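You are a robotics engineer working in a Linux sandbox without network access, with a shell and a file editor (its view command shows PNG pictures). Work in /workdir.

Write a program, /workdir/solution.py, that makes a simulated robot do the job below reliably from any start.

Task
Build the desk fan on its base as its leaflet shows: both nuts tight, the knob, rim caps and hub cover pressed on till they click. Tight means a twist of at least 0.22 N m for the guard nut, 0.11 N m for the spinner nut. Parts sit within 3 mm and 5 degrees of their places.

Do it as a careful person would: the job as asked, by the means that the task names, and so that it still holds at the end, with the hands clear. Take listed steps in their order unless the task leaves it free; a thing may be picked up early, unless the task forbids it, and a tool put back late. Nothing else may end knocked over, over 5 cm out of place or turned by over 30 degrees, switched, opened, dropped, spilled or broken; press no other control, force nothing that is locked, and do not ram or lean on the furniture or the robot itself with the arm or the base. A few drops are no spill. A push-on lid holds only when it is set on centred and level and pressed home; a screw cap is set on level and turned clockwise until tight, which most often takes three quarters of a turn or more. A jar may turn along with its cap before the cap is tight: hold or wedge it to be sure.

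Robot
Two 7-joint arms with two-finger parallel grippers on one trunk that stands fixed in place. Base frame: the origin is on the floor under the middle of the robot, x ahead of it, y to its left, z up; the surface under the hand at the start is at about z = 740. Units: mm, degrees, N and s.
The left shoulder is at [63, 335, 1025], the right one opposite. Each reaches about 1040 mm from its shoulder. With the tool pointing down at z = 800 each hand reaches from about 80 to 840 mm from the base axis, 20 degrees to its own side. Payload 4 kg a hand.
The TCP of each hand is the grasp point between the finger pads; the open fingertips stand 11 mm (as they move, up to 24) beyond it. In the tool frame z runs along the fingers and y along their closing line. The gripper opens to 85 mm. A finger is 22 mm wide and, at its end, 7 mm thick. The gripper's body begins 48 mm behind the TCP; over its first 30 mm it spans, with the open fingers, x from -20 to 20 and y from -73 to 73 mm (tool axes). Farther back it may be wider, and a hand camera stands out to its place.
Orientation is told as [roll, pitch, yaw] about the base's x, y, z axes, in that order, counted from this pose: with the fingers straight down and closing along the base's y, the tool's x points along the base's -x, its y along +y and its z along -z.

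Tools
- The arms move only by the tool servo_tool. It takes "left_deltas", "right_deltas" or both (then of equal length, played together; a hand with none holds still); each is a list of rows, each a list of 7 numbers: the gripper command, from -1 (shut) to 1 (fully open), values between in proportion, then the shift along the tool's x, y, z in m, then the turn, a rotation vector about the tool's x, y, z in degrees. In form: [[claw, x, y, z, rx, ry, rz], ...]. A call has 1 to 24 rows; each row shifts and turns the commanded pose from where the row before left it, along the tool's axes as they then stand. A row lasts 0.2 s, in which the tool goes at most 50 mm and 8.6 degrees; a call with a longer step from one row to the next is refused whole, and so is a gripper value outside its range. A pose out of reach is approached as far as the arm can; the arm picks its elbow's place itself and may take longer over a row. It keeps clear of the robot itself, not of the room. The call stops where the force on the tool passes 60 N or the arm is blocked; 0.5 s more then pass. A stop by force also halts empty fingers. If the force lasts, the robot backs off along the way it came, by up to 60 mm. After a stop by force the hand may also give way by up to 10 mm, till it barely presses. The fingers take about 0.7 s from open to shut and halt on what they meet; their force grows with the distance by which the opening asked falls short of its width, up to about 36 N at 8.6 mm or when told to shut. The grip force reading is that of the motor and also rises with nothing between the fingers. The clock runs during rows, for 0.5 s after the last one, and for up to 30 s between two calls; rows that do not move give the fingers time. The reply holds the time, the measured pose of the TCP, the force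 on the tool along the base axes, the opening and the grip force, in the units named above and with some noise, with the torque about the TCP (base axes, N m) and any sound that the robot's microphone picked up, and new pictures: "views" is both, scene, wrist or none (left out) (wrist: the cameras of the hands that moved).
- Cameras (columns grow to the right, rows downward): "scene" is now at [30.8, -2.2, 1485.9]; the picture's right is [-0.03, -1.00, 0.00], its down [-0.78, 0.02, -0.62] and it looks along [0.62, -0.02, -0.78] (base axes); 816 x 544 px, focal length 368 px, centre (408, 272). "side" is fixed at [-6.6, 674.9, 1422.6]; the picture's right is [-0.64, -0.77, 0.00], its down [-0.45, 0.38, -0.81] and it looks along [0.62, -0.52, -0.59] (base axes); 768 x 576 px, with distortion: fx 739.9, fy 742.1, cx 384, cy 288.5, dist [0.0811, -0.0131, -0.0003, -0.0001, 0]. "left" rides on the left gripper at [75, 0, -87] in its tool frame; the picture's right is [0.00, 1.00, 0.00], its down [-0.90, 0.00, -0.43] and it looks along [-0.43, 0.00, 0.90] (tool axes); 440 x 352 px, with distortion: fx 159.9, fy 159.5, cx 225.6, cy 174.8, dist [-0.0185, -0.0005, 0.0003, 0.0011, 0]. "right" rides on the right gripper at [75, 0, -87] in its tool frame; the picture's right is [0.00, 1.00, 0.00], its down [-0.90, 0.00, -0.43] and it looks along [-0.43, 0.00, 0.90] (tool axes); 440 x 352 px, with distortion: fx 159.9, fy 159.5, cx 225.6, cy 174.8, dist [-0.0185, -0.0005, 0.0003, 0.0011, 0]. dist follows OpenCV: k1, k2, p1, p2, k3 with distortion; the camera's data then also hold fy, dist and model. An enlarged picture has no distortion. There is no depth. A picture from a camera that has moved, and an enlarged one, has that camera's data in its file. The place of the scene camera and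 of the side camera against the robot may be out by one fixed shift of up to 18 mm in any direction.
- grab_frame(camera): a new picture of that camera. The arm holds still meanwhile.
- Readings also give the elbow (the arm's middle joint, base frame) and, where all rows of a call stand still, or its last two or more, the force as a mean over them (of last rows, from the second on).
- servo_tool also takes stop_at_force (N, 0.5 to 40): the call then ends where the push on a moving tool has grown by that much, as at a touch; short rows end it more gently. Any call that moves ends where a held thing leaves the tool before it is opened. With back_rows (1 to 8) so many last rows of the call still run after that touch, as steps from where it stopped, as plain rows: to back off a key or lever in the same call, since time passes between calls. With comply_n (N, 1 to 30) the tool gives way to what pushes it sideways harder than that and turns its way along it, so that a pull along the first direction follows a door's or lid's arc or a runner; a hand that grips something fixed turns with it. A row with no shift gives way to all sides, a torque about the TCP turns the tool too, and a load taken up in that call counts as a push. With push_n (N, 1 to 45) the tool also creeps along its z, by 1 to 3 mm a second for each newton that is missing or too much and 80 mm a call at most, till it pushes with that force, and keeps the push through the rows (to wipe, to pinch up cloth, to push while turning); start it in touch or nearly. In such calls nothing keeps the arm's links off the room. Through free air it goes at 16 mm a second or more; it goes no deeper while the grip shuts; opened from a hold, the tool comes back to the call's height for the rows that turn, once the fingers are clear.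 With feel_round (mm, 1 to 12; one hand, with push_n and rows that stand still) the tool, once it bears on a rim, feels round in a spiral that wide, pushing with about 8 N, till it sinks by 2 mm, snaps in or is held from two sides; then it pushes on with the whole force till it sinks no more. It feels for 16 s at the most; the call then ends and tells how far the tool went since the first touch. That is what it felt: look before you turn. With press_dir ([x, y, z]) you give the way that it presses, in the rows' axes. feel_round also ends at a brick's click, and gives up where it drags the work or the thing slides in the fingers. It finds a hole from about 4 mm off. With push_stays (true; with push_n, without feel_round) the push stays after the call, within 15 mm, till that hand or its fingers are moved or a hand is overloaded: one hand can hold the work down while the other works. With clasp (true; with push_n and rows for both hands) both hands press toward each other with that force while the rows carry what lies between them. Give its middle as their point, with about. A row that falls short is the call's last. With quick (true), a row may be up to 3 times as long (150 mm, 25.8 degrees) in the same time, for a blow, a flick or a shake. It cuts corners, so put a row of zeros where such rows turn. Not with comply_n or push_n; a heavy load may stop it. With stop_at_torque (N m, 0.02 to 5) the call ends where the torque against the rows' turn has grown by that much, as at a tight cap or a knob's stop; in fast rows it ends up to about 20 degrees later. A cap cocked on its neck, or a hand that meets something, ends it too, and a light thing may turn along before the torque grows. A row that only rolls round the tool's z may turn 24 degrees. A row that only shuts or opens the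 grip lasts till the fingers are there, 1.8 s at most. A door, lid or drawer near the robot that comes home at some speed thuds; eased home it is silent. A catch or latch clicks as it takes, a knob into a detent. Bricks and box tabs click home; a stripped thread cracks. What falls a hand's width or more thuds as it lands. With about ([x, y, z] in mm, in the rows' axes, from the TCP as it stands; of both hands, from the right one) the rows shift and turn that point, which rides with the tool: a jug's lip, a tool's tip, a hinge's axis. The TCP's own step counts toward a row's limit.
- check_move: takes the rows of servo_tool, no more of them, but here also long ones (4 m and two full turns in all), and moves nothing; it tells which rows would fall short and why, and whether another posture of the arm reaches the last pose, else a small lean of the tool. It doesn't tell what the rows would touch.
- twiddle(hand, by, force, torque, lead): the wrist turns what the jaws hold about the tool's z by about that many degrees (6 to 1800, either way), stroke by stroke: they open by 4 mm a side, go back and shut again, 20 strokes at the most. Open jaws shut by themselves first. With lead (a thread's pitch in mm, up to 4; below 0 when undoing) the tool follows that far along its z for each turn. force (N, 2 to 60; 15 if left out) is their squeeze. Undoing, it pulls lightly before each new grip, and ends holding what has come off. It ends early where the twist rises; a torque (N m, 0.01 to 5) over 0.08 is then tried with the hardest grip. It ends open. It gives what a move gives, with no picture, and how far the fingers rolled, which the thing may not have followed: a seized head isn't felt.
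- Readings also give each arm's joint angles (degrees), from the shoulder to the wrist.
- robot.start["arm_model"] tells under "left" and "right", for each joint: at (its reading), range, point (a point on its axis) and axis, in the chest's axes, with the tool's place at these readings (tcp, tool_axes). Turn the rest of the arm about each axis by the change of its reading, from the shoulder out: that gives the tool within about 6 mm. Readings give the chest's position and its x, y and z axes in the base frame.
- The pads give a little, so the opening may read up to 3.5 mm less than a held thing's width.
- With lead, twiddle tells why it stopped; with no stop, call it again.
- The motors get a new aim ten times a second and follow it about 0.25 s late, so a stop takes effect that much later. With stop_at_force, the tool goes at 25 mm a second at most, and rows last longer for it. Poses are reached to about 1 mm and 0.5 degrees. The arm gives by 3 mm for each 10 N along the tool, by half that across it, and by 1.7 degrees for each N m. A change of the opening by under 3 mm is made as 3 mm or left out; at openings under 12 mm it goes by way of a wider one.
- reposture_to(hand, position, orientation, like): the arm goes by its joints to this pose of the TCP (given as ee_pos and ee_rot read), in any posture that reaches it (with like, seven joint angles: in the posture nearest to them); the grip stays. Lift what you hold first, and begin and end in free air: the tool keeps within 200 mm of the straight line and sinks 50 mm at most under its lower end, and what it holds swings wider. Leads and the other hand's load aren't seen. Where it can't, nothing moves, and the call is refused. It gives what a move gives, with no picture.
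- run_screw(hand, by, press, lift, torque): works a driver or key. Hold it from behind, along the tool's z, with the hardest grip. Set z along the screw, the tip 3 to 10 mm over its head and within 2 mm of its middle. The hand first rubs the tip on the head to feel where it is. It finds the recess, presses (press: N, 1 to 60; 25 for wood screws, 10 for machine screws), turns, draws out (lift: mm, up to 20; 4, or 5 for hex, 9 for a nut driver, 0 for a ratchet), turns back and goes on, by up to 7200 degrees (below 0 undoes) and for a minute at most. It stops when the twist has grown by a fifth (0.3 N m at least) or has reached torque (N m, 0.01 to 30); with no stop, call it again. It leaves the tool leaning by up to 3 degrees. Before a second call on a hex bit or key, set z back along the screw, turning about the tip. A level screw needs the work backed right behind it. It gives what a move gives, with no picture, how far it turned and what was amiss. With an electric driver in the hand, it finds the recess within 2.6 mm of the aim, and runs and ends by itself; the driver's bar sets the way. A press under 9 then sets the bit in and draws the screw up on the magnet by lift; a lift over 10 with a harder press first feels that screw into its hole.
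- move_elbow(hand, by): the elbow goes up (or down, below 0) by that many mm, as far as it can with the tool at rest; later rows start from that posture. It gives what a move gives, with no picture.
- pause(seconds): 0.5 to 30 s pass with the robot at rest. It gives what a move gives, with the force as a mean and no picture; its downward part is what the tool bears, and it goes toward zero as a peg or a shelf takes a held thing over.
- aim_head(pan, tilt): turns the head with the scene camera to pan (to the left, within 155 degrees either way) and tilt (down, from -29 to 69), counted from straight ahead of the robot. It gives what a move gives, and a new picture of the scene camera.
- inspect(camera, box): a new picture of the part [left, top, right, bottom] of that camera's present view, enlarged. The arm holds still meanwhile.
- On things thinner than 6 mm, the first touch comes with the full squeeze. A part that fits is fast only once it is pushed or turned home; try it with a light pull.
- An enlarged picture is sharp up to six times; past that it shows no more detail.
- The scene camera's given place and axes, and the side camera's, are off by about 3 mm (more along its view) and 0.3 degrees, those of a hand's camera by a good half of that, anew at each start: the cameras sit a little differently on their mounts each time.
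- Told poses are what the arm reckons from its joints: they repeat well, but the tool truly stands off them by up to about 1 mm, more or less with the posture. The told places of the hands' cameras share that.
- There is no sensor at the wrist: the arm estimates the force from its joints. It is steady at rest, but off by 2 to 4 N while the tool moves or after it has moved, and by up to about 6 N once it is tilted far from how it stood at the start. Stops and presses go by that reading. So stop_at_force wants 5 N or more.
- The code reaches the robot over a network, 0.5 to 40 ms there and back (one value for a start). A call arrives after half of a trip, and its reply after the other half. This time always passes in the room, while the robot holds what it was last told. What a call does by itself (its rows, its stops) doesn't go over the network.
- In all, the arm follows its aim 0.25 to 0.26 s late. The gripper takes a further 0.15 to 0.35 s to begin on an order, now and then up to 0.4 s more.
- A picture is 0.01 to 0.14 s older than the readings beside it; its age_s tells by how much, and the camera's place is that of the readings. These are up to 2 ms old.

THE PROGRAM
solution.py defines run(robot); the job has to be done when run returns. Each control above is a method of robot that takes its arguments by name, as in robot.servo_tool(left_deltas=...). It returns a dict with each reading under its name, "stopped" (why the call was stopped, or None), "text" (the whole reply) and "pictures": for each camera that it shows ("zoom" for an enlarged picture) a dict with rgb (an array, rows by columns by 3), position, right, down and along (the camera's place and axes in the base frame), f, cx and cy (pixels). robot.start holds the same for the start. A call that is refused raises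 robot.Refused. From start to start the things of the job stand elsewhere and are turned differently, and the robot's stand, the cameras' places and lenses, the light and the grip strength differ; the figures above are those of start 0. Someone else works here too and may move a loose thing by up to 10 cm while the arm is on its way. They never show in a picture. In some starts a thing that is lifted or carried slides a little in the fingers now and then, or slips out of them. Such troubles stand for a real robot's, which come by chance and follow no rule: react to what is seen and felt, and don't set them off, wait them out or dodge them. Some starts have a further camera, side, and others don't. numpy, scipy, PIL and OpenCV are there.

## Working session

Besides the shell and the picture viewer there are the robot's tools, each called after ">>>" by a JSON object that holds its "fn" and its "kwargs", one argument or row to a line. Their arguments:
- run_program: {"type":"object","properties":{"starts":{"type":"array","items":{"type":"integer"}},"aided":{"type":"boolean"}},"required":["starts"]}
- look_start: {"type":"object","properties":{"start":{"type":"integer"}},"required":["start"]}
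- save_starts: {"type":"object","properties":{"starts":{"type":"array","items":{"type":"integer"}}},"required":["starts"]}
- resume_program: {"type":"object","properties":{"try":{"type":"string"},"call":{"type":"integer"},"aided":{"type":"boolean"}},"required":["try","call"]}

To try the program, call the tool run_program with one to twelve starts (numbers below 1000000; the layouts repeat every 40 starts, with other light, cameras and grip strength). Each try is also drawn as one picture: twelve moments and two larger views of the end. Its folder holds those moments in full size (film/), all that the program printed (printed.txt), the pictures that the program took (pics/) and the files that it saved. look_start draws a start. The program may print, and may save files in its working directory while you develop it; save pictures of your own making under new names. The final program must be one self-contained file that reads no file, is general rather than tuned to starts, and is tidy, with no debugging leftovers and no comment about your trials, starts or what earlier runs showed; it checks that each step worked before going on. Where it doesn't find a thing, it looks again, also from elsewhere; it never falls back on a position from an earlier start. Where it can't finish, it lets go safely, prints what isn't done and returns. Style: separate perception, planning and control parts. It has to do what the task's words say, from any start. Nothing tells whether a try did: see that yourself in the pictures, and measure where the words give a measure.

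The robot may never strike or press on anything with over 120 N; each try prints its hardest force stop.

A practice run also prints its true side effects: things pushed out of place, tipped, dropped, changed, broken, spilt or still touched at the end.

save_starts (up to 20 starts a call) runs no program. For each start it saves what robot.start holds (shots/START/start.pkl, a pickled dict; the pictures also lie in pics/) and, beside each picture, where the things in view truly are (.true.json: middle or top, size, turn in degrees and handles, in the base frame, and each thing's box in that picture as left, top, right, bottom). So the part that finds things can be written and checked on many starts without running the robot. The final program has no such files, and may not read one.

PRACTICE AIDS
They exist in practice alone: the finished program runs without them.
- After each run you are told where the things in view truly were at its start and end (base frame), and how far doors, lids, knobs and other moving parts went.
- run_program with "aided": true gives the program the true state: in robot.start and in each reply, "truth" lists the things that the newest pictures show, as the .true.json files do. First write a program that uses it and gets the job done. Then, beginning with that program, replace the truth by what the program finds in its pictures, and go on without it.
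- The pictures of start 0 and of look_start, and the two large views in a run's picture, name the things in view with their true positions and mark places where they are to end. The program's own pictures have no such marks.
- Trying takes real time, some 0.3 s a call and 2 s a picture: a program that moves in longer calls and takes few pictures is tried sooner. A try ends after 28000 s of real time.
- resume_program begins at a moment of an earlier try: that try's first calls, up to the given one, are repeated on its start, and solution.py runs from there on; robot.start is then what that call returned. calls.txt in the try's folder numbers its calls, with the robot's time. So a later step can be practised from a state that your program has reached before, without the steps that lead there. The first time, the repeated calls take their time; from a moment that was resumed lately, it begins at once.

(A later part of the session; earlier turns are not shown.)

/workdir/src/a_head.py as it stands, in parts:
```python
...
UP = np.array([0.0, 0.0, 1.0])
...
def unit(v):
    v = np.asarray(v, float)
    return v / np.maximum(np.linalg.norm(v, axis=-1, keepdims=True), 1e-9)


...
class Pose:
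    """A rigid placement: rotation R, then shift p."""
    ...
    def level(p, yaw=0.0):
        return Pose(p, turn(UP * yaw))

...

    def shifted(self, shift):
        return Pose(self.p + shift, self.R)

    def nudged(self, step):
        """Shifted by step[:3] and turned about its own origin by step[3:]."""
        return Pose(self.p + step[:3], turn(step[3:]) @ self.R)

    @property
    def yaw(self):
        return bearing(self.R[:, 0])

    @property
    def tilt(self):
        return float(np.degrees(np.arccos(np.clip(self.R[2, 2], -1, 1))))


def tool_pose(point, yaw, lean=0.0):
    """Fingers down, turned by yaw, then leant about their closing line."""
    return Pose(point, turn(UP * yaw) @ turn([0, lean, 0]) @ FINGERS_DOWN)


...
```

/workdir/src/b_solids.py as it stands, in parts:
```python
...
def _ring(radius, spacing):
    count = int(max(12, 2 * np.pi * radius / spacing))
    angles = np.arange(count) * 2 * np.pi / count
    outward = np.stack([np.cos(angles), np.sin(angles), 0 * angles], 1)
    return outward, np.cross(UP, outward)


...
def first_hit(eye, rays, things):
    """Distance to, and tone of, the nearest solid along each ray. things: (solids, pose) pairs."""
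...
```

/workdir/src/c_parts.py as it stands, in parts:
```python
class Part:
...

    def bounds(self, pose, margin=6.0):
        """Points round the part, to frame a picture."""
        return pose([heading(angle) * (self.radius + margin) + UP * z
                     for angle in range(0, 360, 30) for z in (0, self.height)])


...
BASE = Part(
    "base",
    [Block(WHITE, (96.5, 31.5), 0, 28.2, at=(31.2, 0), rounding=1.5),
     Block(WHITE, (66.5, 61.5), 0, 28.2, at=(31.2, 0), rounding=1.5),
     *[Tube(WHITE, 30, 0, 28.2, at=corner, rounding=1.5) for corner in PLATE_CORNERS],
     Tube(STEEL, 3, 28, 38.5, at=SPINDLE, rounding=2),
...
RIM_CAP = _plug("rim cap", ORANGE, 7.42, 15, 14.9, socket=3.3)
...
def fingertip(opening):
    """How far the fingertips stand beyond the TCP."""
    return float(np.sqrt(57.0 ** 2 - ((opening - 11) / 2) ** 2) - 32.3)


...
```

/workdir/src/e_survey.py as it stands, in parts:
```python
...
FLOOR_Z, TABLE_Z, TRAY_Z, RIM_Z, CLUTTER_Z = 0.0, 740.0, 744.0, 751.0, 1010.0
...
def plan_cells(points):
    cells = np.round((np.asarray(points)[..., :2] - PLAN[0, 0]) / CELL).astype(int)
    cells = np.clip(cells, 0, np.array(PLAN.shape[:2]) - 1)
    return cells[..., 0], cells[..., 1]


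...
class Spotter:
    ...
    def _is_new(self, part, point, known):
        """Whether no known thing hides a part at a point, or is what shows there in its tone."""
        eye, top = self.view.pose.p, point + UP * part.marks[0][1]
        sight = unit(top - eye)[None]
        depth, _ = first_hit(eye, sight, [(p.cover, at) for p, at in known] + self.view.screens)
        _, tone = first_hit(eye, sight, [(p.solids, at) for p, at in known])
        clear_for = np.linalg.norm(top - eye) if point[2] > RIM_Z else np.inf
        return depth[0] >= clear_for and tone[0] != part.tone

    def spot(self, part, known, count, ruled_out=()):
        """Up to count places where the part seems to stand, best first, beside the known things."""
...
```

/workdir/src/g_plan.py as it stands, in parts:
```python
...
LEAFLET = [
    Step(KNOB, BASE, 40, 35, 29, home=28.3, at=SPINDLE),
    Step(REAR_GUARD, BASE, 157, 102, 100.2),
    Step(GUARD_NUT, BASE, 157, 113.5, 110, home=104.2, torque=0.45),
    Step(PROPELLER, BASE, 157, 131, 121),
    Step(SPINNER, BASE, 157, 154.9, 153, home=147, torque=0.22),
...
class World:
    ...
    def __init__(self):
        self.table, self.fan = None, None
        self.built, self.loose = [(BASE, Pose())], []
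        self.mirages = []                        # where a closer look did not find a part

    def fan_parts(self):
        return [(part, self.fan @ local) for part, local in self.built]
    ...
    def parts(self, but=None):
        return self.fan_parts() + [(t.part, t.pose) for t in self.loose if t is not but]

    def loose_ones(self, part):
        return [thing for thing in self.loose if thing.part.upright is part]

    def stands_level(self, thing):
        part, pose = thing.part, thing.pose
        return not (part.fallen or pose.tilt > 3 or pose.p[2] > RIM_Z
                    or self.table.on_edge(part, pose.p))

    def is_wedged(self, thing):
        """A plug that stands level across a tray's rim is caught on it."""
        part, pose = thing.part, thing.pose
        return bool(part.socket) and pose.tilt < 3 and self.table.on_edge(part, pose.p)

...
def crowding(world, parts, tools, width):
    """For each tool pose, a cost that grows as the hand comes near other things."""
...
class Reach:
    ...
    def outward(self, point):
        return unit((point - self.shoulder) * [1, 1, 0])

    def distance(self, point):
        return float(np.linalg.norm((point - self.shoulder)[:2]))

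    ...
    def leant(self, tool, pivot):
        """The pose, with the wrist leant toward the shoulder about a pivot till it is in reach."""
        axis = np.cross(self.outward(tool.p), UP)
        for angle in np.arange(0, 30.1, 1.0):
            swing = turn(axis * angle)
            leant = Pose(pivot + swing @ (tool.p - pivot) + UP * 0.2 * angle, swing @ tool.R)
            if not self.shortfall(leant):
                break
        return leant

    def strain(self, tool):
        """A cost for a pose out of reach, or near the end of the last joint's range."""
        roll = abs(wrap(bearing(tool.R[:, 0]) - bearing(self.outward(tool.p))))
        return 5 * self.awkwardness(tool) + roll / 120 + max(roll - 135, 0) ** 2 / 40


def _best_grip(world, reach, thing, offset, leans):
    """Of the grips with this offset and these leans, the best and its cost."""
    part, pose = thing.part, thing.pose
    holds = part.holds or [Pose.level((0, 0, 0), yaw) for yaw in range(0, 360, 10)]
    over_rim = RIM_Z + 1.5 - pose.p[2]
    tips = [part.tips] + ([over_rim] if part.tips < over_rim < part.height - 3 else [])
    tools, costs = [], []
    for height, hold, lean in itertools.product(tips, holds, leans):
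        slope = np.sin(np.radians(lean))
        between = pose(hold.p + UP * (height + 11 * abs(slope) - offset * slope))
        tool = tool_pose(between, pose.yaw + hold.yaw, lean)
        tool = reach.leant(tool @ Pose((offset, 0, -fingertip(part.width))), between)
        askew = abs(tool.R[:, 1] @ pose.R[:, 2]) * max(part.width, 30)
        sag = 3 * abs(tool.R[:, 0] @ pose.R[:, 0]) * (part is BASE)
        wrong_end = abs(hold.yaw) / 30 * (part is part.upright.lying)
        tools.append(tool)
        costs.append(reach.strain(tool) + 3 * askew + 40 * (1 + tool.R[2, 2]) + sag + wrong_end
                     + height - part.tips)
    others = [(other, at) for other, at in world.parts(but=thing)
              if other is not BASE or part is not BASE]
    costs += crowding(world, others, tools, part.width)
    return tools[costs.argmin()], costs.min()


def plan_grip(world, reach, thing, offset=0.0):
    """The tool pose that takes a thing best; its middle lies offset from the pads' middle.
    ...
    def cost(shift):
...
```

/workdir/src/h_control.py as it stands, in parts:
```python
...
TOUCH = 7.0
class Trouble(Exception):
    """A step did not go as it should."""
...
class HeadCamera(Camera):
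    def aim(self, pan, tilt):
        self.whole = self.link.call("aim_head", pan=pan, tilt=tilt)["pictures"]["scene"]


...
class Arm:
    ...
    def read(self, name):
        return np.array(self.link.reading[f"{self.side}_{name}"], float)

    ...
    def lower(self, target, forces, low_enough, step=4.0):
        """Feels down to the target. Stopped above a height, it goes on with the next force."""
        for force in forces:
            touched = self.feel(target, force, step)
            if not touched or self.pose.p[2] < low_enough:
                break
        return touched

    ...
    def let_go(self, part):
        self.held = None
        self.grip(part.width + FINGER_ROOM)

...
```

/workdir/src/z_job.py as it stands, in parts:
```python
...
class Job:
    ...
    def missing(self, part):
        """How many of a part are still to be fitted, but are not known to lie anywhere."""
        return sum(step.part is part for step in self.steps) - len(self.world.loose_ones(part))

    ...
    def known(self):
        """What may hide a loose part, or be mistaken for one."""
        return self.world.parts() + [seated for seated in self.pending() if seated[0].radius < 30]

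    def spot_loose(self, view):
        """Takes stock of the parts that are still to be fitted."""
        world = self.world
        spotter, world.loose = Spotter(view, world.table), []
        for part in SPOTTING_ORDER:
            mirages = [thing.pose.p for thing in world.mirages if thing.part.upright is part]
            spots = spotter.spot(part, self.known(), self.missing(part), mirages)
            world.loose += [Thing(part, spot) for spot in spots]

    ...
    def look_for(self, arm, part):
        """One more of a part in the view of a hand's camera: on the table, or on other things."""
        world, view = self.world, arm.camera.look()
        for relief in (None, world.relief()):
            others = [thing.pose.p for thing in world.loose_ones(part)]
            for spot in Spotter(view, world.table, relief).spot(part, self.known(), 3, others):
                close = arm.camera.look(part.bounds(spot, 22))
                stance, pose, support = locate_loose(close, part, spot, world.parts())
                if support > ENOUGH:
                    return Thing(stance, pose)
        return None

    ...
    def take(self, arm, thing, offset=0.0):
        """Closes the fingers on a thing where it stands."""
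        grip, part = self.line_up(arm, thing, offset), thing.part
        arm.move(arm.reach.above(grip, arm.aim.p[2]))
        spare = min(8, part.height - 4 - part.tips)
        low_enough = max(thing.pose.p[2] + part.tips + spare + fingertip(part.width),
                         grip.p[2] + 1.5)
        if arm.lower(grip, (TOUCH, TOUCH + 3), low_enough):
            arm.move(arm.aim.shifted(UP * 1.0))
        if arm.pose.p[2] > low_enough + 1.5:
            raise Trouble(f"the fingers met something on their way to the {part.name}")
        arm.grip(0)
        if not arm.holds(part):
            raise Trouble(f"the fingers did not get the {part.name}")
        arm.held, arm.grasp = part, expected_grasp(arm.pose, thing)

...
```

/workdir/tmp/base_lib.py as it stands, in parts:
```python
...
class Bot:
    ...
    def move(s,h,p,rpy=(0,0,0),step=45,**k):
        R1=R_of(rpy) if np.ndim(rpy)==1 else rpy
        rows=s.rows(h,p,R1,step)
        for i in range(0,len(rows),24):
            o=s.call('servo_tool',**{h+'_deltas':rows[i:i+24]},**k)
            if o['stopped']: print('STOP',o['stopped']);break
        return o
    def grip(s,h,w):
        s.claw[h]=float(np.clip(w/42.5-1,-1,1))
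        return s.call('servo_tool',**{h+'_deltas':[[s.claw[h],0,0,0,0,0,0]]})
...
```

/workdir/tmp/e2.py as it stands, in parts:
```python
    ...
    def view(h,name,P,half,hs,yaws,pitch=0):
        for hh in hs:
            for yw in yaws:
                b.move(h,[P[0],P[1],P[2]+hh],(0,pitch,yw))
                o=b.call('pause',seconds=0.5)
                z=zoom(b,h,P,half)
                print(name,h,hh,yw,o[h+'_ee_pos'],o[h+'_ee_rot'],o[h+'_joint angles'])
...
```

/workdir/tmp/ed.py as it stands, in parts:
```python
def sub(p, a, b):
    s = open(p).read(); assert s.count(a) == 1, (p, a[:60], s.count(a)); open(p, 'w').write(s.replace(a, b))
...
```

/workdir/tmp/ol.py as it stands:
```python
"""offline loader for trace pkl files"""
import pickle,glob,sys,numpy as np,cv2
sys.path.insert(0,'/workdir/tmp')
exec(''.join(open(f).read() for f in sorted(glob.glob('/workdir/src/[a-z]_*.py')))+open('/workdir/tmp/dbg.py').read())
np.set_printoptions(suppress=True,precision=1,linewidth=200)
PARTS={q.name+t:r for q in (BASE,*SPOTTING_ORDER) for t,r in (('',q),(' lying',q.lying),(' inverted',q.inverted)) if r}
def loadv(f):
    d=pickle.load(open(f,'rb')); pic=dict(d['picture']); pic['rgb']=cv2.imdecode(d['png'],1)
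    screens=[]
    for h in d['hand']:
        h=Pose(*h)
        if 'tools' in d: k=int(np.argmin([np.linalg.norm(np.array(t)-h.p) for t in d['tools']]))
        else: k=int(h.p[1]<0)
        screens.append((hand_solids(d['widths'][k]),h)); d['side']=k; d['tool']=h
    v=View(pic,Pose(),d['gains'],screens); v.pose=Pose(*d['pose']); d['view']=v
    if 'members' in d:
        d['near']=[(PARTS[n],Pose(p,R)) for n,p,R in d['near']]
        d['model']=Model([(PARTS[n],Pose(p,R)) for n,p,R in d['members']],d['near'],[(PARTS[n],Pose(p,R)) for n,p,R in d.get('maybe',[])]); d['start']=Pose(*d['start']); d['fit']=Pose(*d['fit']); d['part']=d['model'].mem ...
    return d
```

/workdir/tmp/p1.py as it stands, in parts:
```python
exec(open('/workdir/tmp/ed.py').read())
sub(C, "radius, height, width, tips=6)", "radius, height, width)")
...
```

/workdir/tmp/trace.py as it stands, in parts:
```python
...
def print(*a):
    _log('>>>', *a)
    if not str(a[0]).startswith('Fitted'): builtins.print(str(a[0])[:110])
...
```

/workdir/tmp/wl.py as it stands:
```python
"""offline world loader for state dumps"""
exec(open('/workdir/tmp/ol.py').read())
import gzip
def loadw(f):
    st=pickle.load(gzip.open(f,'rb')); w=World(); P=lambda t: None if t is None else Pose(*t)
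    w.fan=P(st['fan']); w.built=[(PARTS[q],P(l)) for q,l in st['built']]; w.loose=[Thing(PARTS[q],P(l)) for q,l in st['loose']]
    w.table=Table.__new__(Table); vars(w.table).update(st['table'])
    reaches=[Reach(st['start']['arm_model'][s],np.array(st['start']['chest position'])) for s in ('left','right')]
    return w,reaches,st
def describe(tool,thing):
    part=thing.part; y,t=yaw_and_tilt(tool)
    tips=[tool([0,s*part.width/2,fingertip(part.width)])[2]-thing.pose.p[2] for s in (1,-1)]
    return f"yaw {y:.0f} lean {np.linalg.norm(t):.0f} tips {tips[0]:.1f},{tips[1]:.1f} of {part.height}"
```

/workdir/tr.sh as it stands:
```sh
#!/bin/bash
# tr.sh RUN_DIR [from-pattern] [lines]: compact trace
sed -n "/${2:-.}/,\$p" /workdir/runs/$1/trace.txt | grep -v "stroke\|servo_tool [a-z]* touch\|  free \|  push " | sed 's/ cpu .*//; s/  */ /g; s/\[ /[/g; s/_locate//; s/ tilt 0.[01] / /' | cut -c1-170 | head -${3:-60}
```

View /workdir/tmp/m.png

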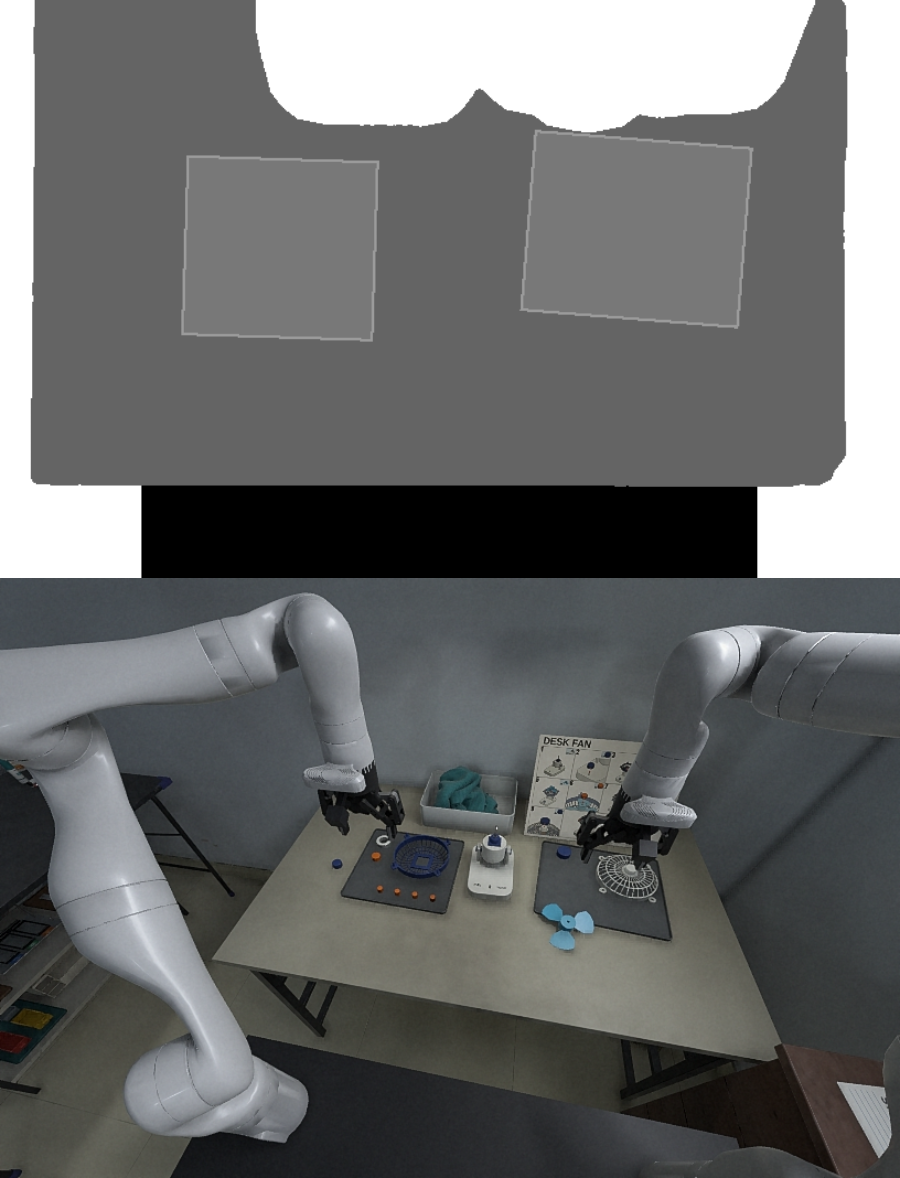

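```bash
cd /workdir && ./tr.sh 043_start130 "take left knob" 110; cat tmp/inject.py
```

```text
[93.6 #57] take left knob 
[100.0 #60] o011_loose_knob [537.5 483.8 740. ] yaw 1.4 s 0.88 moved [3.5 -0.2 -0. ] err [2.5 -0.2 -0. ]
[103.6 #62] o012_loose_knob [537.1 484.6 740. ] yaw 4.7 s 0.86 moved [-0.4 0.8 0. ] err [2.1 0.6 0. ]
[109.1 #64] lowered left touch False at [-0. 0.1 0.1] F [-1.6 0.1 1.8] foot 
[110.2 #65] gripped [537.2 484.8 766.9] [-0.2 -0.1 -158.7] w 28.0 wrist 22 grasp [-0.1 0. 26.9]
[112.3 #66] put_on left knob
[117.6 #68] servo_tool left None thud, thud, thud | p [402.7 222.8 984.6] F [-0.5 0.3 -0.7] w 0.0
[117.6 #68] >>> DROPPED knob at [403. 223. 985.]
[117.6 #68] MOVE FAILED left [289. -0.6 985. ] [113.7 223.4 -0.4] [-18. 16. -44. 105. 12. 64. -16.] w 0.0
[117.6 #68] >>> Trouble: the left arm was stopped: the held thing left the tool (emulated).
[117.6 #68] STATE 68
[117.6 #68] free_hands
[121.3 #71] survey
[122.3 #74] o013_base [391.1 2.7 740. ] yaw -179.8 s 0.86 moved [-3.2 2.4 -0. ] err [-1.9 1.2 0. ] yaw -0.8
[122.3 #74] loose [('pegged guard', [624.0, 234.0]), ('domed guard', [636.0, -314.0]), ('propeller', [552.0, -150.0]), ('hub cover', [496.0, -350.0]), ('guard nut', [678.
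[122.3 #74] true [('fan speed', [908.0, 730.0, 14.0], 90)]
[127.5 #76] (move repeated) left [391.1 2.7 985. ] [-0.5 -0.3 -0.2] [15. 32. -49. 86. 25. 73. -21.]
[127.5 #77] o014_base [393.8 0.2 740. ] yaw -179.5 s 0.97 moved [2.7 -2.5 0. ] err [0.8 -1.3 0. ] yaw -0.5
[127.5 #77] o015_turned_base [393.8 0.2 740.1] yaw -179.5 s 1.05 moved [-0. -0. 0.] err [0.8 -1.4 0.1] yaw -0.5
[133.5 #80] o016_base [394.2 -0.2 740.1] yaw -179.5 s 0.96 moved [0.4 -0.4 0. ] err [1.2 -1.7 0.1] yaw -0.5
[133.5 #81] o017_seated_knob [289.3 -4.9 772.9] yaw -179.5 s 0.06 moved [0.5 -3.8 4.6] err [-618.7 -734.9 775.9] TRUETILT 90
[133.5 #81] search 
[141.5 #86] o018_loose_knob_inverted [401.7 9.3 863.7] yaw -1.0 tilt 21.3 s 0.74 moved [3.7 3.3 6. ] err [-506.3 -720.7 866.7] TRUETILT 90
[141.5 #86] look_for ('knob inverted', array([401.7, 9.3, 863.7]))
[145.5 #87] take left knob 
[148.7 #89] o019_loose_knob_lying [417.2 5. 863.6] yaw -88.5 tilt 21.3 s 0.51 moved [15.5 -4.2 -0. ] err [-490.8 -725. 866.6] TRUETILT 90 yaw -62.5
[154.6 #92] o020_loose_knob [407.9 24.4 863.6] yaw -88.6 tilt 21.3 s 0.20 moved [-9.3 19.4 -0. ] err [-500.1 -705.6 866.6] TRUETILT 90
[154.6 #92] >>> Trouble: the knob is not where it was.
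[154.6 #92] STATE 92
[154.6 #92] free_hands
[161.2 #96] survey
[162.2 #99] o021_base [391. 2.7 740.1] yaw -179.8 s 0.85 moved [-3.2 2.9 -0. ] err [-1.9 1.1 0.1] yaw -0.8
[162.2 #99] loose [('pegged guard', [624.0, 234.0]), ('domed guard', [636.0, -314.0]), ('propeller', [552.0, -150.0]), ('hub cover', [496.0, -350.0]), ('guard nut', [678.
[162.2 #99] true [('fan speed', [908.0, 730.0, 14.0], 90)]
[166.5 #101] o022_base [394. 0.6 740.1] yaw -179.5 s 0.97 moved [2.9 -2.1 0. ] err [1. -1. 0.1] yaw -0.5
[166.5 #101] o023_turned_base [394. 0.5 740.1] yaw -179.5 s 1.05 moved [0. -0. 0.] err [1. -1. 0.1] yaw -0.5
[172.6 #104] o024_base [394.2 -0.1 740.1] yaw -179.5 s 0.99 moved [0.2 -0.7 -0. ] err [1.2 -1.7 0.1] yaw -0.5
[172.6 #105] o025_seated_knob [288.8 -1.1 771.9] yaw -179.5 s 0.06 moved [0. -0. 3.6] err [-619.2 -731.1 774.9] TRUETILT 90
[172.6 #105] search 
[180.5 #110] o026_loose_knob [401.6 9.4 863.5] yaw -0.7 tilt 22.6 s 0.69 moved [3.6 1.4 5.8] err [-506.4 -720.6 866.5] TRUETILT 90
[180.5 #110] look_for ('knob', array([401.6, 9.4, 863.5]))
[184.5 #111] take left knob 
[187.7 #113] o027_loose_knob_lying [410.7 4.9 863.5] yaw -85.3 tilt 22.6 s 0.56 moved [9.1 -4.5 0. ] err [-497.3 -725.1 866.5] TRUETILT 90 yaw -59.3
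[193.6 #116] o028_loose_knob_lying [400. 22.5 863.5] yaw -13.7 tilt 22.6 s 0.26 moved [-10.7 17.6 -0. ] err [-508. -707.5 866.5] TRUETILT 90 yaw 12.3
[193.6 #116] >>> Trouble: the knob is not where it was.
[193.6 #116] STATE 116
[193.6 #116] free_hands
[200.4 #120] survey
[201.4 #123] o029_base [391.1 2.7 740.1] yaw -179.8 s 0.87 moved [-3.1 2.8 -0. ] err [-1.9 1.2 0.1] yaw -0.8
[201.4 #123] loose [('pegged guard', [624.0, 234.0]), ('domed guard', [636.0, -314.0]), ('propeller', [552.0, -150.0]), ('hub cover', [496.0, -350.0]), ('guard nut', [678
[201.4 #123] true [('fan speed', [908.0, 730.0, 14.0], 90)]
[205.9 #125] o030_base [394.2 0.2 740.1] yaw -179.5 s 0.97 moved [3.1 -2.5 0. ] err [1.2 -1.3 0.1] yaw -0.5
[205.9 #125] o031_turned_base [394.2 0.2 740.1] yaw -179.5 s 1.06 moved [-0. -0. 0.] err [1.2 -1.3 0.1] yaw -0.5
[212.0 #128] o032_base [394.3 -0.1 740.2] yaw -179.5 s 0.97 moved [0.1 -0.3 0. ] err [1.3 -1.6 0.2] yaw -0.5
[212.0 #129] o033_seated_knob [288.9 -0.9 771.6] yaw -179.5 s 0.06 moved [-0. 0.1 3.3] err [-619.1 -730.9 774.6] TRUETILT 90
[212.0 #129] search 
[219.8 #134] o034_loose_knob [398.1 5. 857.8] yaw 0.0 s 0.73 moved [0.1 -1. 0. ] err [-509.9 -725. 860.8] TRUETILT 90
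[219.8 #134] look_for ('knob', array([398.1, 5. , 857.8]))
[223.6 #135] take left knob 
[226.8 #137] o035_loose_knob [404.3 -1.2 862.6] yaw -4.0 tilt 33.2 s 0.84 moved [6.2 -6.2 4.8] err [-503.7 -731.2 865.6] TRUETILT 90
[231.8 #140] o036_loose_knob_lying [412.9 9. 862.6] yaw -93.9 tilt 33.2 s 0.33 moved [8.6 10.2 0. ] err [-495.1 -721. 865.6] TRUETILT 90 yaw -67.9
[231.8 #140] >>> Trouble: the knob is not where it was.
[231.8 #140] STATE 140
[231.8 #140] free_hands
[239.2 #145] (move repeated) left [400. 480. 1090.] [0.3 -1. 0.3] [-24. 8. 0. 90. -0. 82. 1.]
[239.2 #145] survey
[240.2 #148] o037_base [391. 2.7 740.2] yaw -179.8 s 0.86 moved [-3.2 2.8 -0. ] err [-2. 1.1 0.2] yaw -0.8
[240.2 #148] loose [('pegged guard', [624.0, 234.0]), ('domed guard', [636.0, -314.0]), ('propeller', [552.0, -150.0]), ('hub cover', [496.0, -350.0]), ('guard nut', [678
[240.2 #148] true [('fan speed', [908.0, 730.0, 14.0], 90)]
[244.7 #150] o038_base [394.1 0.5 740.2] yaw -179.5 s 0.98 moved [3.1 -2.2 0. ] err [1.1 -1.1 0.2] yaw -0.5
[244.7 #150] o039_turned_base [394.1 0.5 740.2] yaw -179.5 s 1.06 moved [0. -0. 0.] err [1.1 -1.1 0.2] yaw -0.5
[250.7 #153] o040_base [394.3 -0.2 740.2] yaw -179.5 s 0.99 moved [0.2 -0.7 -0. ] err [1.3 -1.8 0.2] yaw -0.5
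[250.7 #154] o041_seated_knob [289. -1.4 771.7] yaw -179.5 s 0.06 moved [0.1 -0.3 3.4] err [-619. -731.4 774.7] TRUETILT 90
[250.7 #154] search 
[258.6 #159] o042_loose_knob_lying [397.6 14.9 857.8] yaw -88.2 s 0.64 moved [-0.4 6.9 0. ] err [-510.4 -715.1 860.8] TRUETILT 90 yaw -62.2
[258.6 #159] look_for ('knob lying', array([397.6, 14.9, 857.8]))
[262.4 #160] take left knob 
[265.6 #162] o043_loose_knob [396.1 11. 857.8] yaw -88.2 s 0.84 moved [-1.5 -3.9 -0. ] err [-511.9 -719. 860.8] TRUETILT 90
[272.4 #165] o044_loose_knob_lying [401.5 -6.7 857.8] yaw 93.9 s 0.65 moved [5.4 -17.7 0. ] err [-506.5 -736.7 860.8] TRUETILT 90 yaw -60.1
[277.0 #169] o045_loose_knob [397. -10.4 857.8] yaw 95.3 s 0.82 moved [-4.5 -3.7 -0. ] err [-511. -740.4 860.8] TRUETILT 90
[282.3 #173] o046_loose_knob [400.1 -12.6 862.8] yaw -6.1 tilt 34.0 s 0.76 moved [3.1 -2.2 5. ] err [-507.9 -742.6 865.8] TRUETILT 90
[286.1 #175] lowered left touch False at [0.3 -0.1 -0.5] F [0. -0.5 1.9] foot 
[287.5 #176] >>> Trouble: the fingers did not get the knob.
[287.5 #176] STATE 176
[287.5 #176] free_hands
[296.1 #180] right_elbow left [399.3 479.9 1091. ] [-22. 8. 2. 90. 0. 82. 1.]
[296.8 #181] survey
[297.8 #184] o047_base [391. 2.7 740.2] yaw -179.8 s 0.86 moved [-3.3 3. -0. ] err [-2. 1.2 0.2] yaw -0.8
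[297.8 #184] loose [('pegged guard', [624.0, 234.0]), ('domed guard', [636.0, -314.0]), ('propeller', [552.0, -150.0]), ('hub cover', [496.0, -350.0]), ('guard nut', [678
[297.8 #184] true [('fan speed', [908.0, 730.0, 14.0], 90)]
[302.1 #186] o048_base [393.9 0.8 740.2] yaw -179.4 s 0.97 moved [2.8 -2. 0. ] err [0.9 -0.8 0.2] yaw -0.4
[302.1 #186] o049_turned_base [393.9 0.7 740.2] yaw -179.5 s 1.05 moved [0. -0. 0.] err [0.9 -0.8 0.2] yaw -0.5
[308.1 #189] o050_base [394.4 0.1 740.2] yaw -179.4 s 1.00 moved [0.5 -0.7 -0. ] err [1.4 -1.5 0.2] yaw -0.4
[308.1 #190] o051_seated_knob [289.3 -4.5 772.7] yaw -179.4 s 0.06 moved [0.3 -3.6 4.4] err [-618.7 -734.5 775.7] TRUETILT 90
[308.1 #190] search 
[316.6 #194] (move repeated) right [394.4 0.1 1015. ] [0.7 -0.6 0.5] [38. 24. -10. 82. 4. 74. -3.]
[316.6 #196] o052_loose_knob_lying [394.4 10.2 857.8] yaw 0.9 s 0.62 moved [-3.6 2.2 0. ] err [-513.6 -719.8 860.8] TRUETILT 90 yaw 26.9
[316.6 #196] look_for ('knob lying', array([394.4, 10.2, 857.8]))
[321.3 #198] (move repeated) right [400. -480. 1090.] [0.9 1. -0.3] [-6. 8. 21. 90. -3. 82. 4.]
[321.3 #198] take left knob 
[327.7 #201] o053_loose_knob [386.6 -0. 857.8] yaw 0.9 s 0.88 moved [-7.8 -10.3 -0. ] err [-521.4 -730. 860.8] TRUETILT 90
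[334.1 #204] o054_loose_knob_lying [399. -9.9 857.8] yaw 0.3 s 0.68 moved [12.4 -9.8 0. ] err [-509. -739.9 860.8] TRUETILT 90 yaw 26.3
[341.3 #208] o055_loose_knob [383.8 -2.4 857.8] yaw 0.5 s 0.89 moved [-15.2 7.4 -0. ] err [-524.2 -732.4 860.8] TRUETILT 90
[349.2 #212] o056_loose_knob_lying [401.7 -6.7 857.8] yaw -179.2 s 0.78 moved [17.9 -4.3 0. ] err [-506.3 -736.7 860.8] TRUETILT 90 yaw 26.8
[349.2 #212] >>> Trouble: it is not clear how the knob lies.
[349.2 #212] STATE 212
[349.2 #212] free_hands
[356.0 #216] survey
[357.0 #219] o057_base [391. 2.7 740.2] yaw -179.8 s 0.86 moved [-3.4 2.6 0. ] err [-2. 1.2 0.2] yaw -0.8
[357.0 #219] loose [('pegged guard', [624.0, 234.0]), ('domed guard', [636.0, -314.0]), ('propeller', [552.0, -150.0]), ('hub cover', [496.0, -350.0]), ('guard nut', [678

# ---- emulated slips (development only)
_I = dict(rows=None, done=set(), rng=None, chance=0.3)
_take0 = Job.take
def _take(self, arm, thing, *a):
    _take0(self, arm, thing, *a)
    if _I['rng'] is None: _I['rng'] = np.random.default_rng(int(abs(self.link.robot.start['left_ee_pos'][0]) * 10) + SALT)
    key = (len(self.steps), thing.part is BASE); _I['rows'] = None
    if key not in _I['done'] and thing.part is not BASE:
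        _I['done'].add(key); u, n = _I['rng'].random(), int(_I['rng'].integers(4, 34))
        if u < _I['chance']: _I['rows'] = n
Job.take = _take
_play1 = Arm.play
def _play2(self, rows, **o):
    if not self.held or _I['rows'] is None or o: return _play1(self, rows, **o)
    if len(rows) <= _I['rows']:
        _I['rows'] -= len(rows); return _play1(self, rows, **o)
    n, _I['rows'] = _I['rows'], None
    rows = [list(r) for r in rows[:n + 3]]
    for r in rows[n:]: r[0] = min(1.0, (self.held.width + 25) / 42.5 - 1)
    _play1(self, rows + [[rows[-1][0], 0, 0, 0, 0, 0, 0]] * 2 + self.still(2))
    print(f'DROPPED {self.held.name} at {self.pose.p.round()}')
    return 'the held thing left the tool (emulated)'
Arm.play = _play2
```

```bash
cd /workdir && cat tmp/ed.py && cat > tmp/e44.py <<'E'
exec(open('/workdir/tmp/ed.py').read())
sub(G,'''        """The pose, with the wrist leant toward the shoulder about a pivot till it is in reach."""
        axis = np.cross(self.outward(tool.p), UP)
''','''        """The pose, with the wrist leant toward the shoulder about a pivot till it is in reach.

        Where that serves, it leans about the closing line, which then stays level.
        """
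        axis, closing = np.cross(self.outward(tool.p), UP), tool.R[:, 1]
        if abs(closing @ axis) > 0.6:
            axis = closing * np.sign(closing @ axis)
''')
sub(G,'''    """Of the grips with this offset and these leans, the best and its cost."""
    part, pose = thing.part, thing.pose
    holds = part.holds or [Pose.level((0, 0, 0), yaw) for yaw in range(0, 360, 10)]
    over_rim = RIM_Z + 1.5 - pose.p[2]
    tips = [part.tips] + ([over_rim] if part.tips < over_rim < part.height - 3 else [])
    tools, costs = [], []
    for height, hold, lean in itertools.product(tips, holds, leans):
        slope = np.sin(np.radians(lean))
        between = pose(hold.p + UP * (height + 11 * abs(slope) - offset * slope))
''','''    """Of the grips with this offset and these leans, the best and its cost.

    A tray's rim counts for little where the fingers can still grip while they rest on it.
    """
    part, pose = thing.part, thing.pose
    holds = part.holds or [Pose.level((0, 0, 0), yaw) for yaw in range(0, 360, 10)]
    tools, costs = [], []
    for hold, lean in itertools.product(holds, leans):
        slope = np.sin(np.radians(lean))
        between = pose(hold.p + UP * (part.tips + 11 * abs(slope) - offset * slope))
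''')
sub(G,'''        tools.append(tool)
        costs.append(reach.strain(tool) + 3 * askew + 40 * (1 + tool.R[2, 2]) + sag + wrong_end
                     + height - part.tips)
    others = [(other, at) for other, at in world.parts(but=thing)
              if other is not BASE or part is not BASE]
    costs += crowding(world, others, tools, part.width)
''','''        missed = sum(np.linalg.norm(tool.p - miss.p) < 40 and tool.R[:, 0] @ miss.R[:, 0] > 0.95
                     for miss in world.misses)
        tools.append(tool)
        costs.append(reach.strain(tool) + 3 * askew + 40 * (1 + tool.R[2, 2]) + sag + wrong_end
                     + 8 * missed)
    others = [(other, at) for other, at in world.parts(but=thing)
              if other is not BASE or part is not BASE]
    on_rim = UP * np.clip(RIM_Z + 1.5 - pose.p[2] - part.tips, 0, part.spare)
    costs += 0.25 * crowding(world, others, tools, part.width)
    costs += 0.75 * crowding(world, others, [tool.shifted(on_rim) for tool in tools], part.width)
''')
sub(G,'''        self.mirages = []                        # where a closer look did not find a part
''','''        self.mirages = []                        # where a closer look did not find a part
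        self.misses = []                         # the grips that did not get their part
''')
sub(G,'''    def stands_level(self, thing):''','''    def ruled_out(self, part):
        return [thing.pose.p for thing in self.mirages if thing.part.upright is part]

    def stands_level(self, thing):''')
sub(C,'''    def bounds(self, pose, margin=6.0):''','''    @property
    def spare(self):
        """How much higher than their place the fingertips still get a hold."""
        return min(8.0, self.height - 4 - self.tips)

    def bounds(self, pose, margin=6.0):''')
sub(Z,'''        spare = min(8, part.height - 4 - part.tips)
        low_enough = max(thing.pose.p[2] + part.tips + spare + fingertip(part.width),
                         grip.p[2] + 1.5)
        if arm.lower(grip, (TOUCH, TOUCH + 3), low_enough):
            arm.move(arm.aim.shifted(UP * 1.0))
        if arm.pose.p[2] > low_enough + 1.5:
            raise Trouble(f"the fingers met something on their way to the {part.name}")
        arm.grip(0)
        if not arm.holds(part):
            raise Trouble(f"the fingers did not get the {part.name}")
''','''        low_enough = grip.p[2] + part.spare
        if arm.lower(grip, (TOUCH, TOUCH + 3), low_enough):
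            arm.move(arm.aim.shifted(UP * 1.0))
        if arm.pose.p[2] > low_enough + 1.5:
            self.world.misses.append(grip)
            raise Trouble(f"the fingers met something on their way to the {part.name}")
        arm.grip(0)
        if not arm.holds(part):
            self.world.misses.append(grip)
            arm.let_go(part)
            raise Trouble(f"the fingers did not get the {part.name}")
''')
sub(Z,'''            mirages = [thing.pose.p for thing in world.mirages if thing.part.upright is part]
            spots = spotter.spot(part, self.known(), self.missing(part), mirages)
''','''            spots = spotter.spot(part, self.known(), self.missing(part), world.ruled_out(part))
''')
sub(Z,'''        for relief in (None, world.relief()):
            others = [thing.pose.p for thing in world.loose_ones(part)]
''','''        others = [thing.pose.p for thing in world.loose_ones(part)]
        for relief in (None, world.relief()):
''')
sub(E,'''        sight = unit(top - eye)[None]
        depth, _ = first_hit(eye, sight, [(p.cover, at) for p, at in known] + self.view.screens)
        _, tone = first_hit(eye, sight, [(p.solids, at) for p, at in known])
        clear_for = np.linalg.norm(top - eye) if point[2] > RIM_Z else np.inf
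        return depth[0] >= clear_for and tone[0] != part.tone
''','''        sights = unit(np.r_[[top], top + _ring(0.6 * part.radius, 0.3 * part.radius)[0]] - eye)
        depths, _ = first_hit(eye, sights, [(p.cover, at) for p, at in known] + self.view.screens)
        _, tones = first_hit(eye, sights, [(p.solids, at) for p, at in known])
        clear_for = np.linalg.norm(top - eye) if point[2] > RIM_Z else np.inf
        return depths[0] >= clear_for and tones[0] != part.tone and (tones == part.tone).mean() < 0.4
''')
E
grep -n "def _ring" -A8 src/b_solids.py; grep -n "def first_hit" -A22 src/b_solids.py
```

```text
def sub(p, a, b):
    s = open(p).read(); assert s.count(a) == 1, (p, a[:60], s.count(a)); open(p, 'w').write(s.replace(a, b))
def between(p, a, b, new):
    s = open(p).read(); assert s.count(a) == 1, (p, a, s.count(a)); i = s.index(a); j = s.index(b, i + 1) if b else len(s); open(p, 'w').write(s[:i] + new + s[j:])
A, B, C, D, E, F, G, H, Z = ('/workdir/src/' + n + '.py' for n in 'a_head b_solids c_parts d_fit e_survey f_measure g_plan h_control z_job'.split())
29:def _ring(radius, spacing):
30-    count = int(max(12, 2 * np.pi * radius / spacing))
31-    angles = np.arange(count) * 2 * np.pi / count
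32-    outward = np.stack([np.cos(angles), np.sin(angles), 0 * angles], 1)
33-    return outward, np.cross(UP, outward)
34-
35-
36-def _line(a, b, outward, rounding, spacing):
37-    count = int(max(2, np.linalg.norm(b - a) / spacing))
130:def first_hit(eye, rays, things):
131-    """Distance to, and tone of, the nearest solid along each ray. things: (solids, pose) pairs."""
132-    depth, tone = np.full(len(rays), np.inf), np.full(len(rays), NOTHING)
133-    for solids, pose in things:
134-        start, local = pose.inverse()(eye), rays @ pose.R
135-        for solid in solids:
136-            distance = solid.hit(start, local)
137-            nearer = distance < depth
138-            depth[nearer], tone[nearer] = distance[nearer], solid.tone
139-    return depth, tone
```

```bash
cd /workdir && python3 - <<'E'
s=open('tmp/e44.py').read()
import re
i=s.index("sub(G,'''    def stands_level"); j=s.index("sub(C,")
s=s[:i]+s[j:]
i=s.index("sub(Z,'''            mirages = "); j=s.index("sub(Z,'''        for relief in")
s=s[:i]+s[j:]
s=s.replace("sights = unit(np.r_[[top], top + _ring(0.6 * part.radius, 0.3 * part.radius)[0]] - eye)","sights = unit(np.r_[[top], top + _ring(1, 1)[0] * min(0.6 * part.radius, 12)] - eye)")
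s=s.replace("        return depths[0] >= clear_for and tones[0] != part.tone and (tones == part.tone).mean() < 0.4\n","        mistaken = tones[0] == part.tone or (tones == part.tone).mean() > 0.3\n        return depths[0] >= clear_for and not mistaken\n")
open('tmp/e44.py','w').write(s)
E
python3 tmp/e44.py && cat > tmp/g2.py <<'E'
exec(open('/workdir/tmp/wl.py').read())
import time
for run in sys.argv[1:]:
    fs=sorted(glob.glob(f'/workdir/runs/{run}/state_*.pkl.gz'),key=lambda f:int(f.split('_')[-1].split('.')[0]))
    w,RS,st=loadw(fs[0]); out=[]
    for th in w.loose:
        if th.part in (RIM_CAP,): continue
        R=min(RS,key=lambda r:r.distance(th.pose.p))
        g=plan_grip(w,R,th); others=w.parts(but=th)
        d=describe(g,th); c=crowding(w,others,[g],th.part.width)[0]
        if 'lean 0' not in d or c>3: out.append(f"{th.part.name}@{th.pose.p[:2]} {d} crowd {c:.0f} strain {R.strain(g):.1f}")
    print(run,out)
E
python3 tmp/g2.py $(ls runs | grep "^04[03]_")
```

```text
040_start54 []
040_start66 []
040_start71 ['hub cover@[ 776. -254.] yaw -10 lean 2 tips 2.9,2.9 of 17 crowd 12 strain 21.7']
040_start72 []
040_start73 ['hub cover@[ 808. -242.] yaw -30 lean 10 tips 4.5,4.5 of 17 crowd 6 strain 2.7', 'guard nut@[786. 310.] yaw -170 lean 3 tips 3.1,3.1 of 12.6 crowd 1 strain 0.1']
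040_start74 []
040_start77 []
040_start78 []
040_start79 ['hub cover@[ 712. -266.] yaw -30 lean 0 tips 2.5,2.5 of 17 crowd 3 strain 3.2']
040_start89 ['guard nut@[784. 324.] yaw -140 lean 3 tips 3.1,3.1 of 12.6 crowd 0 strain 0.3']
043_start121 []
043_start123 ['guard nut@[796. 324.] yaw -140 lean 6 tips 3.7,3.7 of 12.6 crowd 0 strain 0.3']
043_start125 ['knob@[578. 432.] yaw -90 lean 0 tips 2.5,2.5 of 16 crowd 7 strain 0.7']
043_start127 []
043_start130 []
043_start139 []
043_start140 []
043_start143 []
043_start148 ['hub cover@[ 494. -344.] yaw 100 lean 0 tips 2.5,2.5 of 17 crowd 29 strain 0.7']
043_start155 ['hub cover@[ 808. -196.] yaw -30 lean 12 tips 4.9,4.9 of 17 crowd 0 strain 1.6']
```

```bash
cd /workdir && cat > tmp/g2.py <<'E'
exec(open('/workdir/tmp/wl.py').read())
for run in sys.argv[1:]:
    fs=sorted(glob.glob(f'/workdir/runs/{run}/state_*.pkl.gz'),key=lambda f:int(f.split('_')[-1].split('.')[0])); out=[]; seen=set()
    for f in fs:
        w,RS,st=loadw(f)
        if not st['steps'] or st['steps'] in seen: continue
        seen.add(st['steps']); step=LEAFLET[-st['steps']]
        if not w.loose_ones(step.part): continue
        th=min(w.loose_ones(step.part),key=lambda t: np.linalg.norm(t.pose.p-w.fan.p))
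        R=min(RS,key=lambda r:r.distance(th.pose.p))
        g=plan_grip(w,R,th); others=w.parts(but=th)
        d=describe(g,th); c=crowding(w,others,[g],th.part.width)[0]
        if 'lean 0' not in d or c>3 or R.strain(g)>2: out.append(f"{th.part.name}@{th.pose.p[:2]} {d} crowd {c:.0f} strain {R.strain(g):.1f}")
    print(run,out)
print(st['start']['arm_model']['right']['range'])
E
python3 tmp/g2.py $(ls runs | grep "^04[03]_")
```

```text
040_start54 []
040_start66 []
040_start71 ['hub cover@[ 776. -254.] yaw -10 lean 2 tips 2.9,2.9 of 17 crowd 12 strain 21.7']
040_start72 []
040_start73 ['guard nut@[786. 310.] yaw 180 lean 3 tips 3.1,3.1 of 12.6 crowd 0 strain 0.0', 'hub cover@[ 808. -242.] yaw -30 lean 10 tips 4.5,4.5 of 17 crowd 6 strain 2.7']
040_start74 []
040_start77 []
040_start78 []
040_start79 ['hub cover@[ 712. -266.] yaw -30 lean 0 tips 2.5,2.5 of 17 crowd 3 strain 3.2']
040_start89 ['guard nut@[784. 324.] yaw 180 lean 2 tips 2.9,2.9 of 12.6 crowd 0 strain 0.0']
043_start121 []
043_start123 ['guard nut@[796. 324.] yaw 180 lean 5 tips 3.5,3.5 of 12.6 crowd 0 strain 0.0']
043_start125 ['knob@[578. 432.] yaw -90 lean 0 tips 2.5,2.5 of 16 crowd 7 strain 0.7']
043_start127 []
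043_start130 []
043_start139 []
043_start140 []
043_start143 []
043_start148 ['hub cover@[ 494. -344.] yaw 100 lean 0 tips 2.5,2.5 of 17 crowd 29 strain 0.7']
043_start155 ['hub cover@[ 808. -196.] yaw -30 lean 12 tips 4.9,4.9 of 17 crowd 0 strain 1.6']
[[-175.0, 175.0], [-126.0, 126.0], [-175.0, 175.0], [2.0, 145.0], [-175.0, 175.0], [-117.0, 117.0], [-175.0, 175.0]]
```

```bash
cd /workdir && for r in 040_start71 043_start148 040_start73 040_start79; do grep -A8 "take right hub" runs/$r/trace.txt | grep "gripped\|lowered\|loose" | cut -c1-170; done; grep -A8 "take left knob" runs/043_start125/trace.txt | grep "gripped\|lowered\|loose" | cut -c1-170; cat > tmp/g3.py <<'E'
exec(open('/workdir/tmp/wl.py').read())
run,name=sys.argv[1:3]
fs=sorted(glob.glob(f'/workdir/runs/{run}/state_*.pkl.gz'),key=lambda f:int(f.split('_')[-1].split('.')[0]))
for f in fs:
    w,RS,st=loadw(f)
    if st['steps'] and LEAFLET[-st['steps']].part.name==name: break
th=w.loose_ones(PARTS[name])[0]; part=th.part; R=min(RS,key=lambda r:r.distance(th.pose.p)); print(th.pose.p, w.is_wedged(th), w.stands_level(th))
for yaw in range(0,360,20):
    between=th.pose(UP*2.5); tool=R.leant(tool_pose(between,yaw)@Pose((0,0,-fingertip(part.width))),between)
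    print(yaw,describe(tool,th),'strain %.1f'%R.strain(tool),crowding(w,w.parts(but=th),[tool,tool.shifted(UP*6),tool.shifted(UP*8),tool.shifted(UP*10)],part.width))
i,j=plan_cells(th.pose.p); f=w.table.floor[i-40:i+41,j-40:j+41]; im=cv2.resize(np.uint8(np.clip((f-720)*5,0,255))[::-1,::-1],None,fx=4,fy=4,interpolation=0); cv2.circle(im,(162,162),int(part.radius*2),0); cv2.imwrite('/workdir/tmp/m.png',im)
E
python3 tmp/g3.py 043_start148 "hub cover"
```

```text
[ 775.1 #371]    o074_locate_loose_hub_cover [ 779.1 -252.9  744. ] yaw 2.5 tilt 0.0 s 0.98 moved [ 3.1  1.1 -0. ] err [-0.9  1.1 -0. ] cpu 0.2
[ 779.6 #374]    o075_locate_loose_hub_cover [ 778.9 -253.1  744. ] yaw 5.2 tilt 0.0 s 0.99 moved [-0.2 -0.2 -0. ] err [-1.1  0.9 -0. ] cpu 0.2
[ 784.6 #376]    lowered right touch False at [-0.5 -0.5  0.1] F [-0.5 -0.3  0.4] foot 
[ 786.2 #377]    gripped [ 778.3 -253.1  775.3] [ 1.  -3.  -7.5] w 41.6 wrist 160 grasp [ 1.  -0.  31.3]
[ 911.7 #446]    o096_locate_loose_hub_cover [ 495.9 -345.   744. ] yaw 0.2 tilt 0.0 s 0.95 moved [ 1.9 -1.  -0. ] err [-1.1 -1.  -0. ] cpu 0.2
[ 915.3 #448]    o097_locate_loose_hub_cover [ 496.  -344.9  744. ] yaw 4.0 tilt 0.0 s 0.99 moved [ 0.1  0.2 -0. ] err [-1.  -0.9 -0. ] cpu 0.2
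[ 920.4 #450]    lowered right touch False at [ 0.3  0.1 -0.1] F [-1.5  1.3  0.7] foot 
[ 922.0 #451]    gripped [ 496.3 -344.8  775.3] [  -0.1    0.1 -179.8] w 41.9 wrist 4 grasp [-0.3  0.  31.3]
[ 756.5 #367]    o074_locate_loose_hub_cover [ 808.6 -240.   744. ] yaw -3.5 tilt 0.0 s 0.99 moved [ 0.6  2.  -0. ] err [ 0.6 -0.  -0. ] cpu 0.2
[ 768.2 #371]    o075_locate_loose_hub_cover [ 806.8 -239.9  744. ] yaw 1.5 tilt 0.0 s 1.00 moved [-1.8  0.1 -0. ] err [-1.2  0.1 -0. ] cpu 0.2
[ 773.1 #373]    lowered right touch False at [-0.3  0.3 -1. ] F [-2.9 -0.9  0. ] foot 
[ 774.9 #374]    gripped [ 803.7 -240.   776.1] [  5.2  -6.2 -33.9] w 42.0 wrist 135 grasp [ 1.  -0.  32.2]
[ 790.9 #368]    o074_locate_loose_hub_cover [ 711.2 -264.8  744. ] yaw 4.9 tilt 0.0 s 0.94 moved [-0.8  1.2 -0. ] err [-0.8  0.2 -0. ] cpu 0.2
[ 794.4 #370]    o075_locate_loose_hub_cover [ 711.2 -265.1  744. ] yaw 7.3 tilt 0.0 s 0.99 moved [ 0.  -0.3 -0. ] err [-0.8 -0.1 -0. ] cpu 0.2
[ 799.7 #372]    lowered right touch False at [-0.1 -0.2 -0.3] F [-1.1 -0.4  2. ] foot 
[ 801.3 #373]    gripped [ 711.2 -265.3  769.3] [  0.2  -0.2 -25.2] w 41.6 wrist 132 grasp [ 0.2  0.  25.3]
[  92.6 #58]    o011_locate_loose_knob [581.8 431.6 744. ] yaw 2.3 tilt 0.0 s 0.93 moved [ 3.8 -0.4  0. ] err [0.8 0.6 0. ] cpu 0.2
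[  99.1 #61]    o012_locate_loose_knob [581.8 431.7 744. ] yaw 1.3 tilt 0.0 s 0.78 moved [0.  0.1 0. ] err [0.8 0.7 0. ] cpu 0.3
[ 104.5 #63]    lowered left touch False at [-0.1  0.5 -0.6] F [-0.5  0.8  2.1] foot 
[ 105.6 #64]    gripped [581.8 432.3 770.2] [ -0.3  -0.1 -88.1] w 27.5 wrist 87 grasp [-0.6  0.  26.2]
[ 494. -344.  744.] False True
0 yaw 0 lean 0 tips 2.5,2.5 of 17 strain 49.6 [37.9  0.   0.   0. ]
20 yaw 20 lean 0 tips 2.5,2.5 of 17 strain 15.6 [38.8  0.   0.   0. ]
40 yaw 40 lean 0 tips 2.5,2.5 of 17 strain 1.5 [41.2  0.   0.   0. ]
60 yaw 60 lean 0 tips 2.5,2.5 of 17 strain 1.0 [57.2  0.   0.   0. ]
80 yaw 80 lean 0 tips 2.5,2.5 of 17 strain 0.8 [30.4  0.   0.   0. ]
100 yaw 100 lean 0 tips 2.5,2.5 of 17 strain 0.7 [29.4  0.   0.   0. ]
120 yaw 120 lean 0 tips 2.5,2.5 of 17 strain 0.5 [35.4  0.   0.   0. ]
140 yaw 140 lean 0 tips 2.5,2.5 of 17 strain 0.3 [38.5  0.   0.   0. ]
160 yaw 160 lean 0 tips 2.5,2.5 of 17 strain 0.2 [37.7  0.   0.   0. ]
180 yaw 180 lean 0 tips 2.5,2.5 of 17 strain 0.0 [37.9  0.   0.   0. ]
200 yaw -160 lean 0 tips 2.5,2.5 of 17 strain 0.2 [38.8  0.   0.   0. ]
220 yaw -140 lean 0 tips 2.5,2.5 of 17 strain 0.3 [41.2  0.   0.   0. ]
240 yaw -120 lean 0 tips 2.5,2.5 of 17 strain 0.5 [57.2  0.   0.   0. ]
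260 yaw -100 lean 0 tips 2.5,2.5 of 17 strain 0.7 [30.4  0.   0.   0. ]
280 yaw -80 lean 0 tips 2.5,2.5 of 17 strain 0.8 [29.4  0.   0.   0. ]
300 yaw -60 lean 0 tips 2.5,2.5 of 17 strain 1.0 [35.4  0.   0.   0. ]
320 yaw -40 lean 0 tips 2.5,2.5 of 17 strain 2.1 [38.5  0.   0.   0. ]
340 yaw -20 lean 0 tips 2.5,2.5 of 17 strain 18.4 [37.7  0.   0.   0. ]
```

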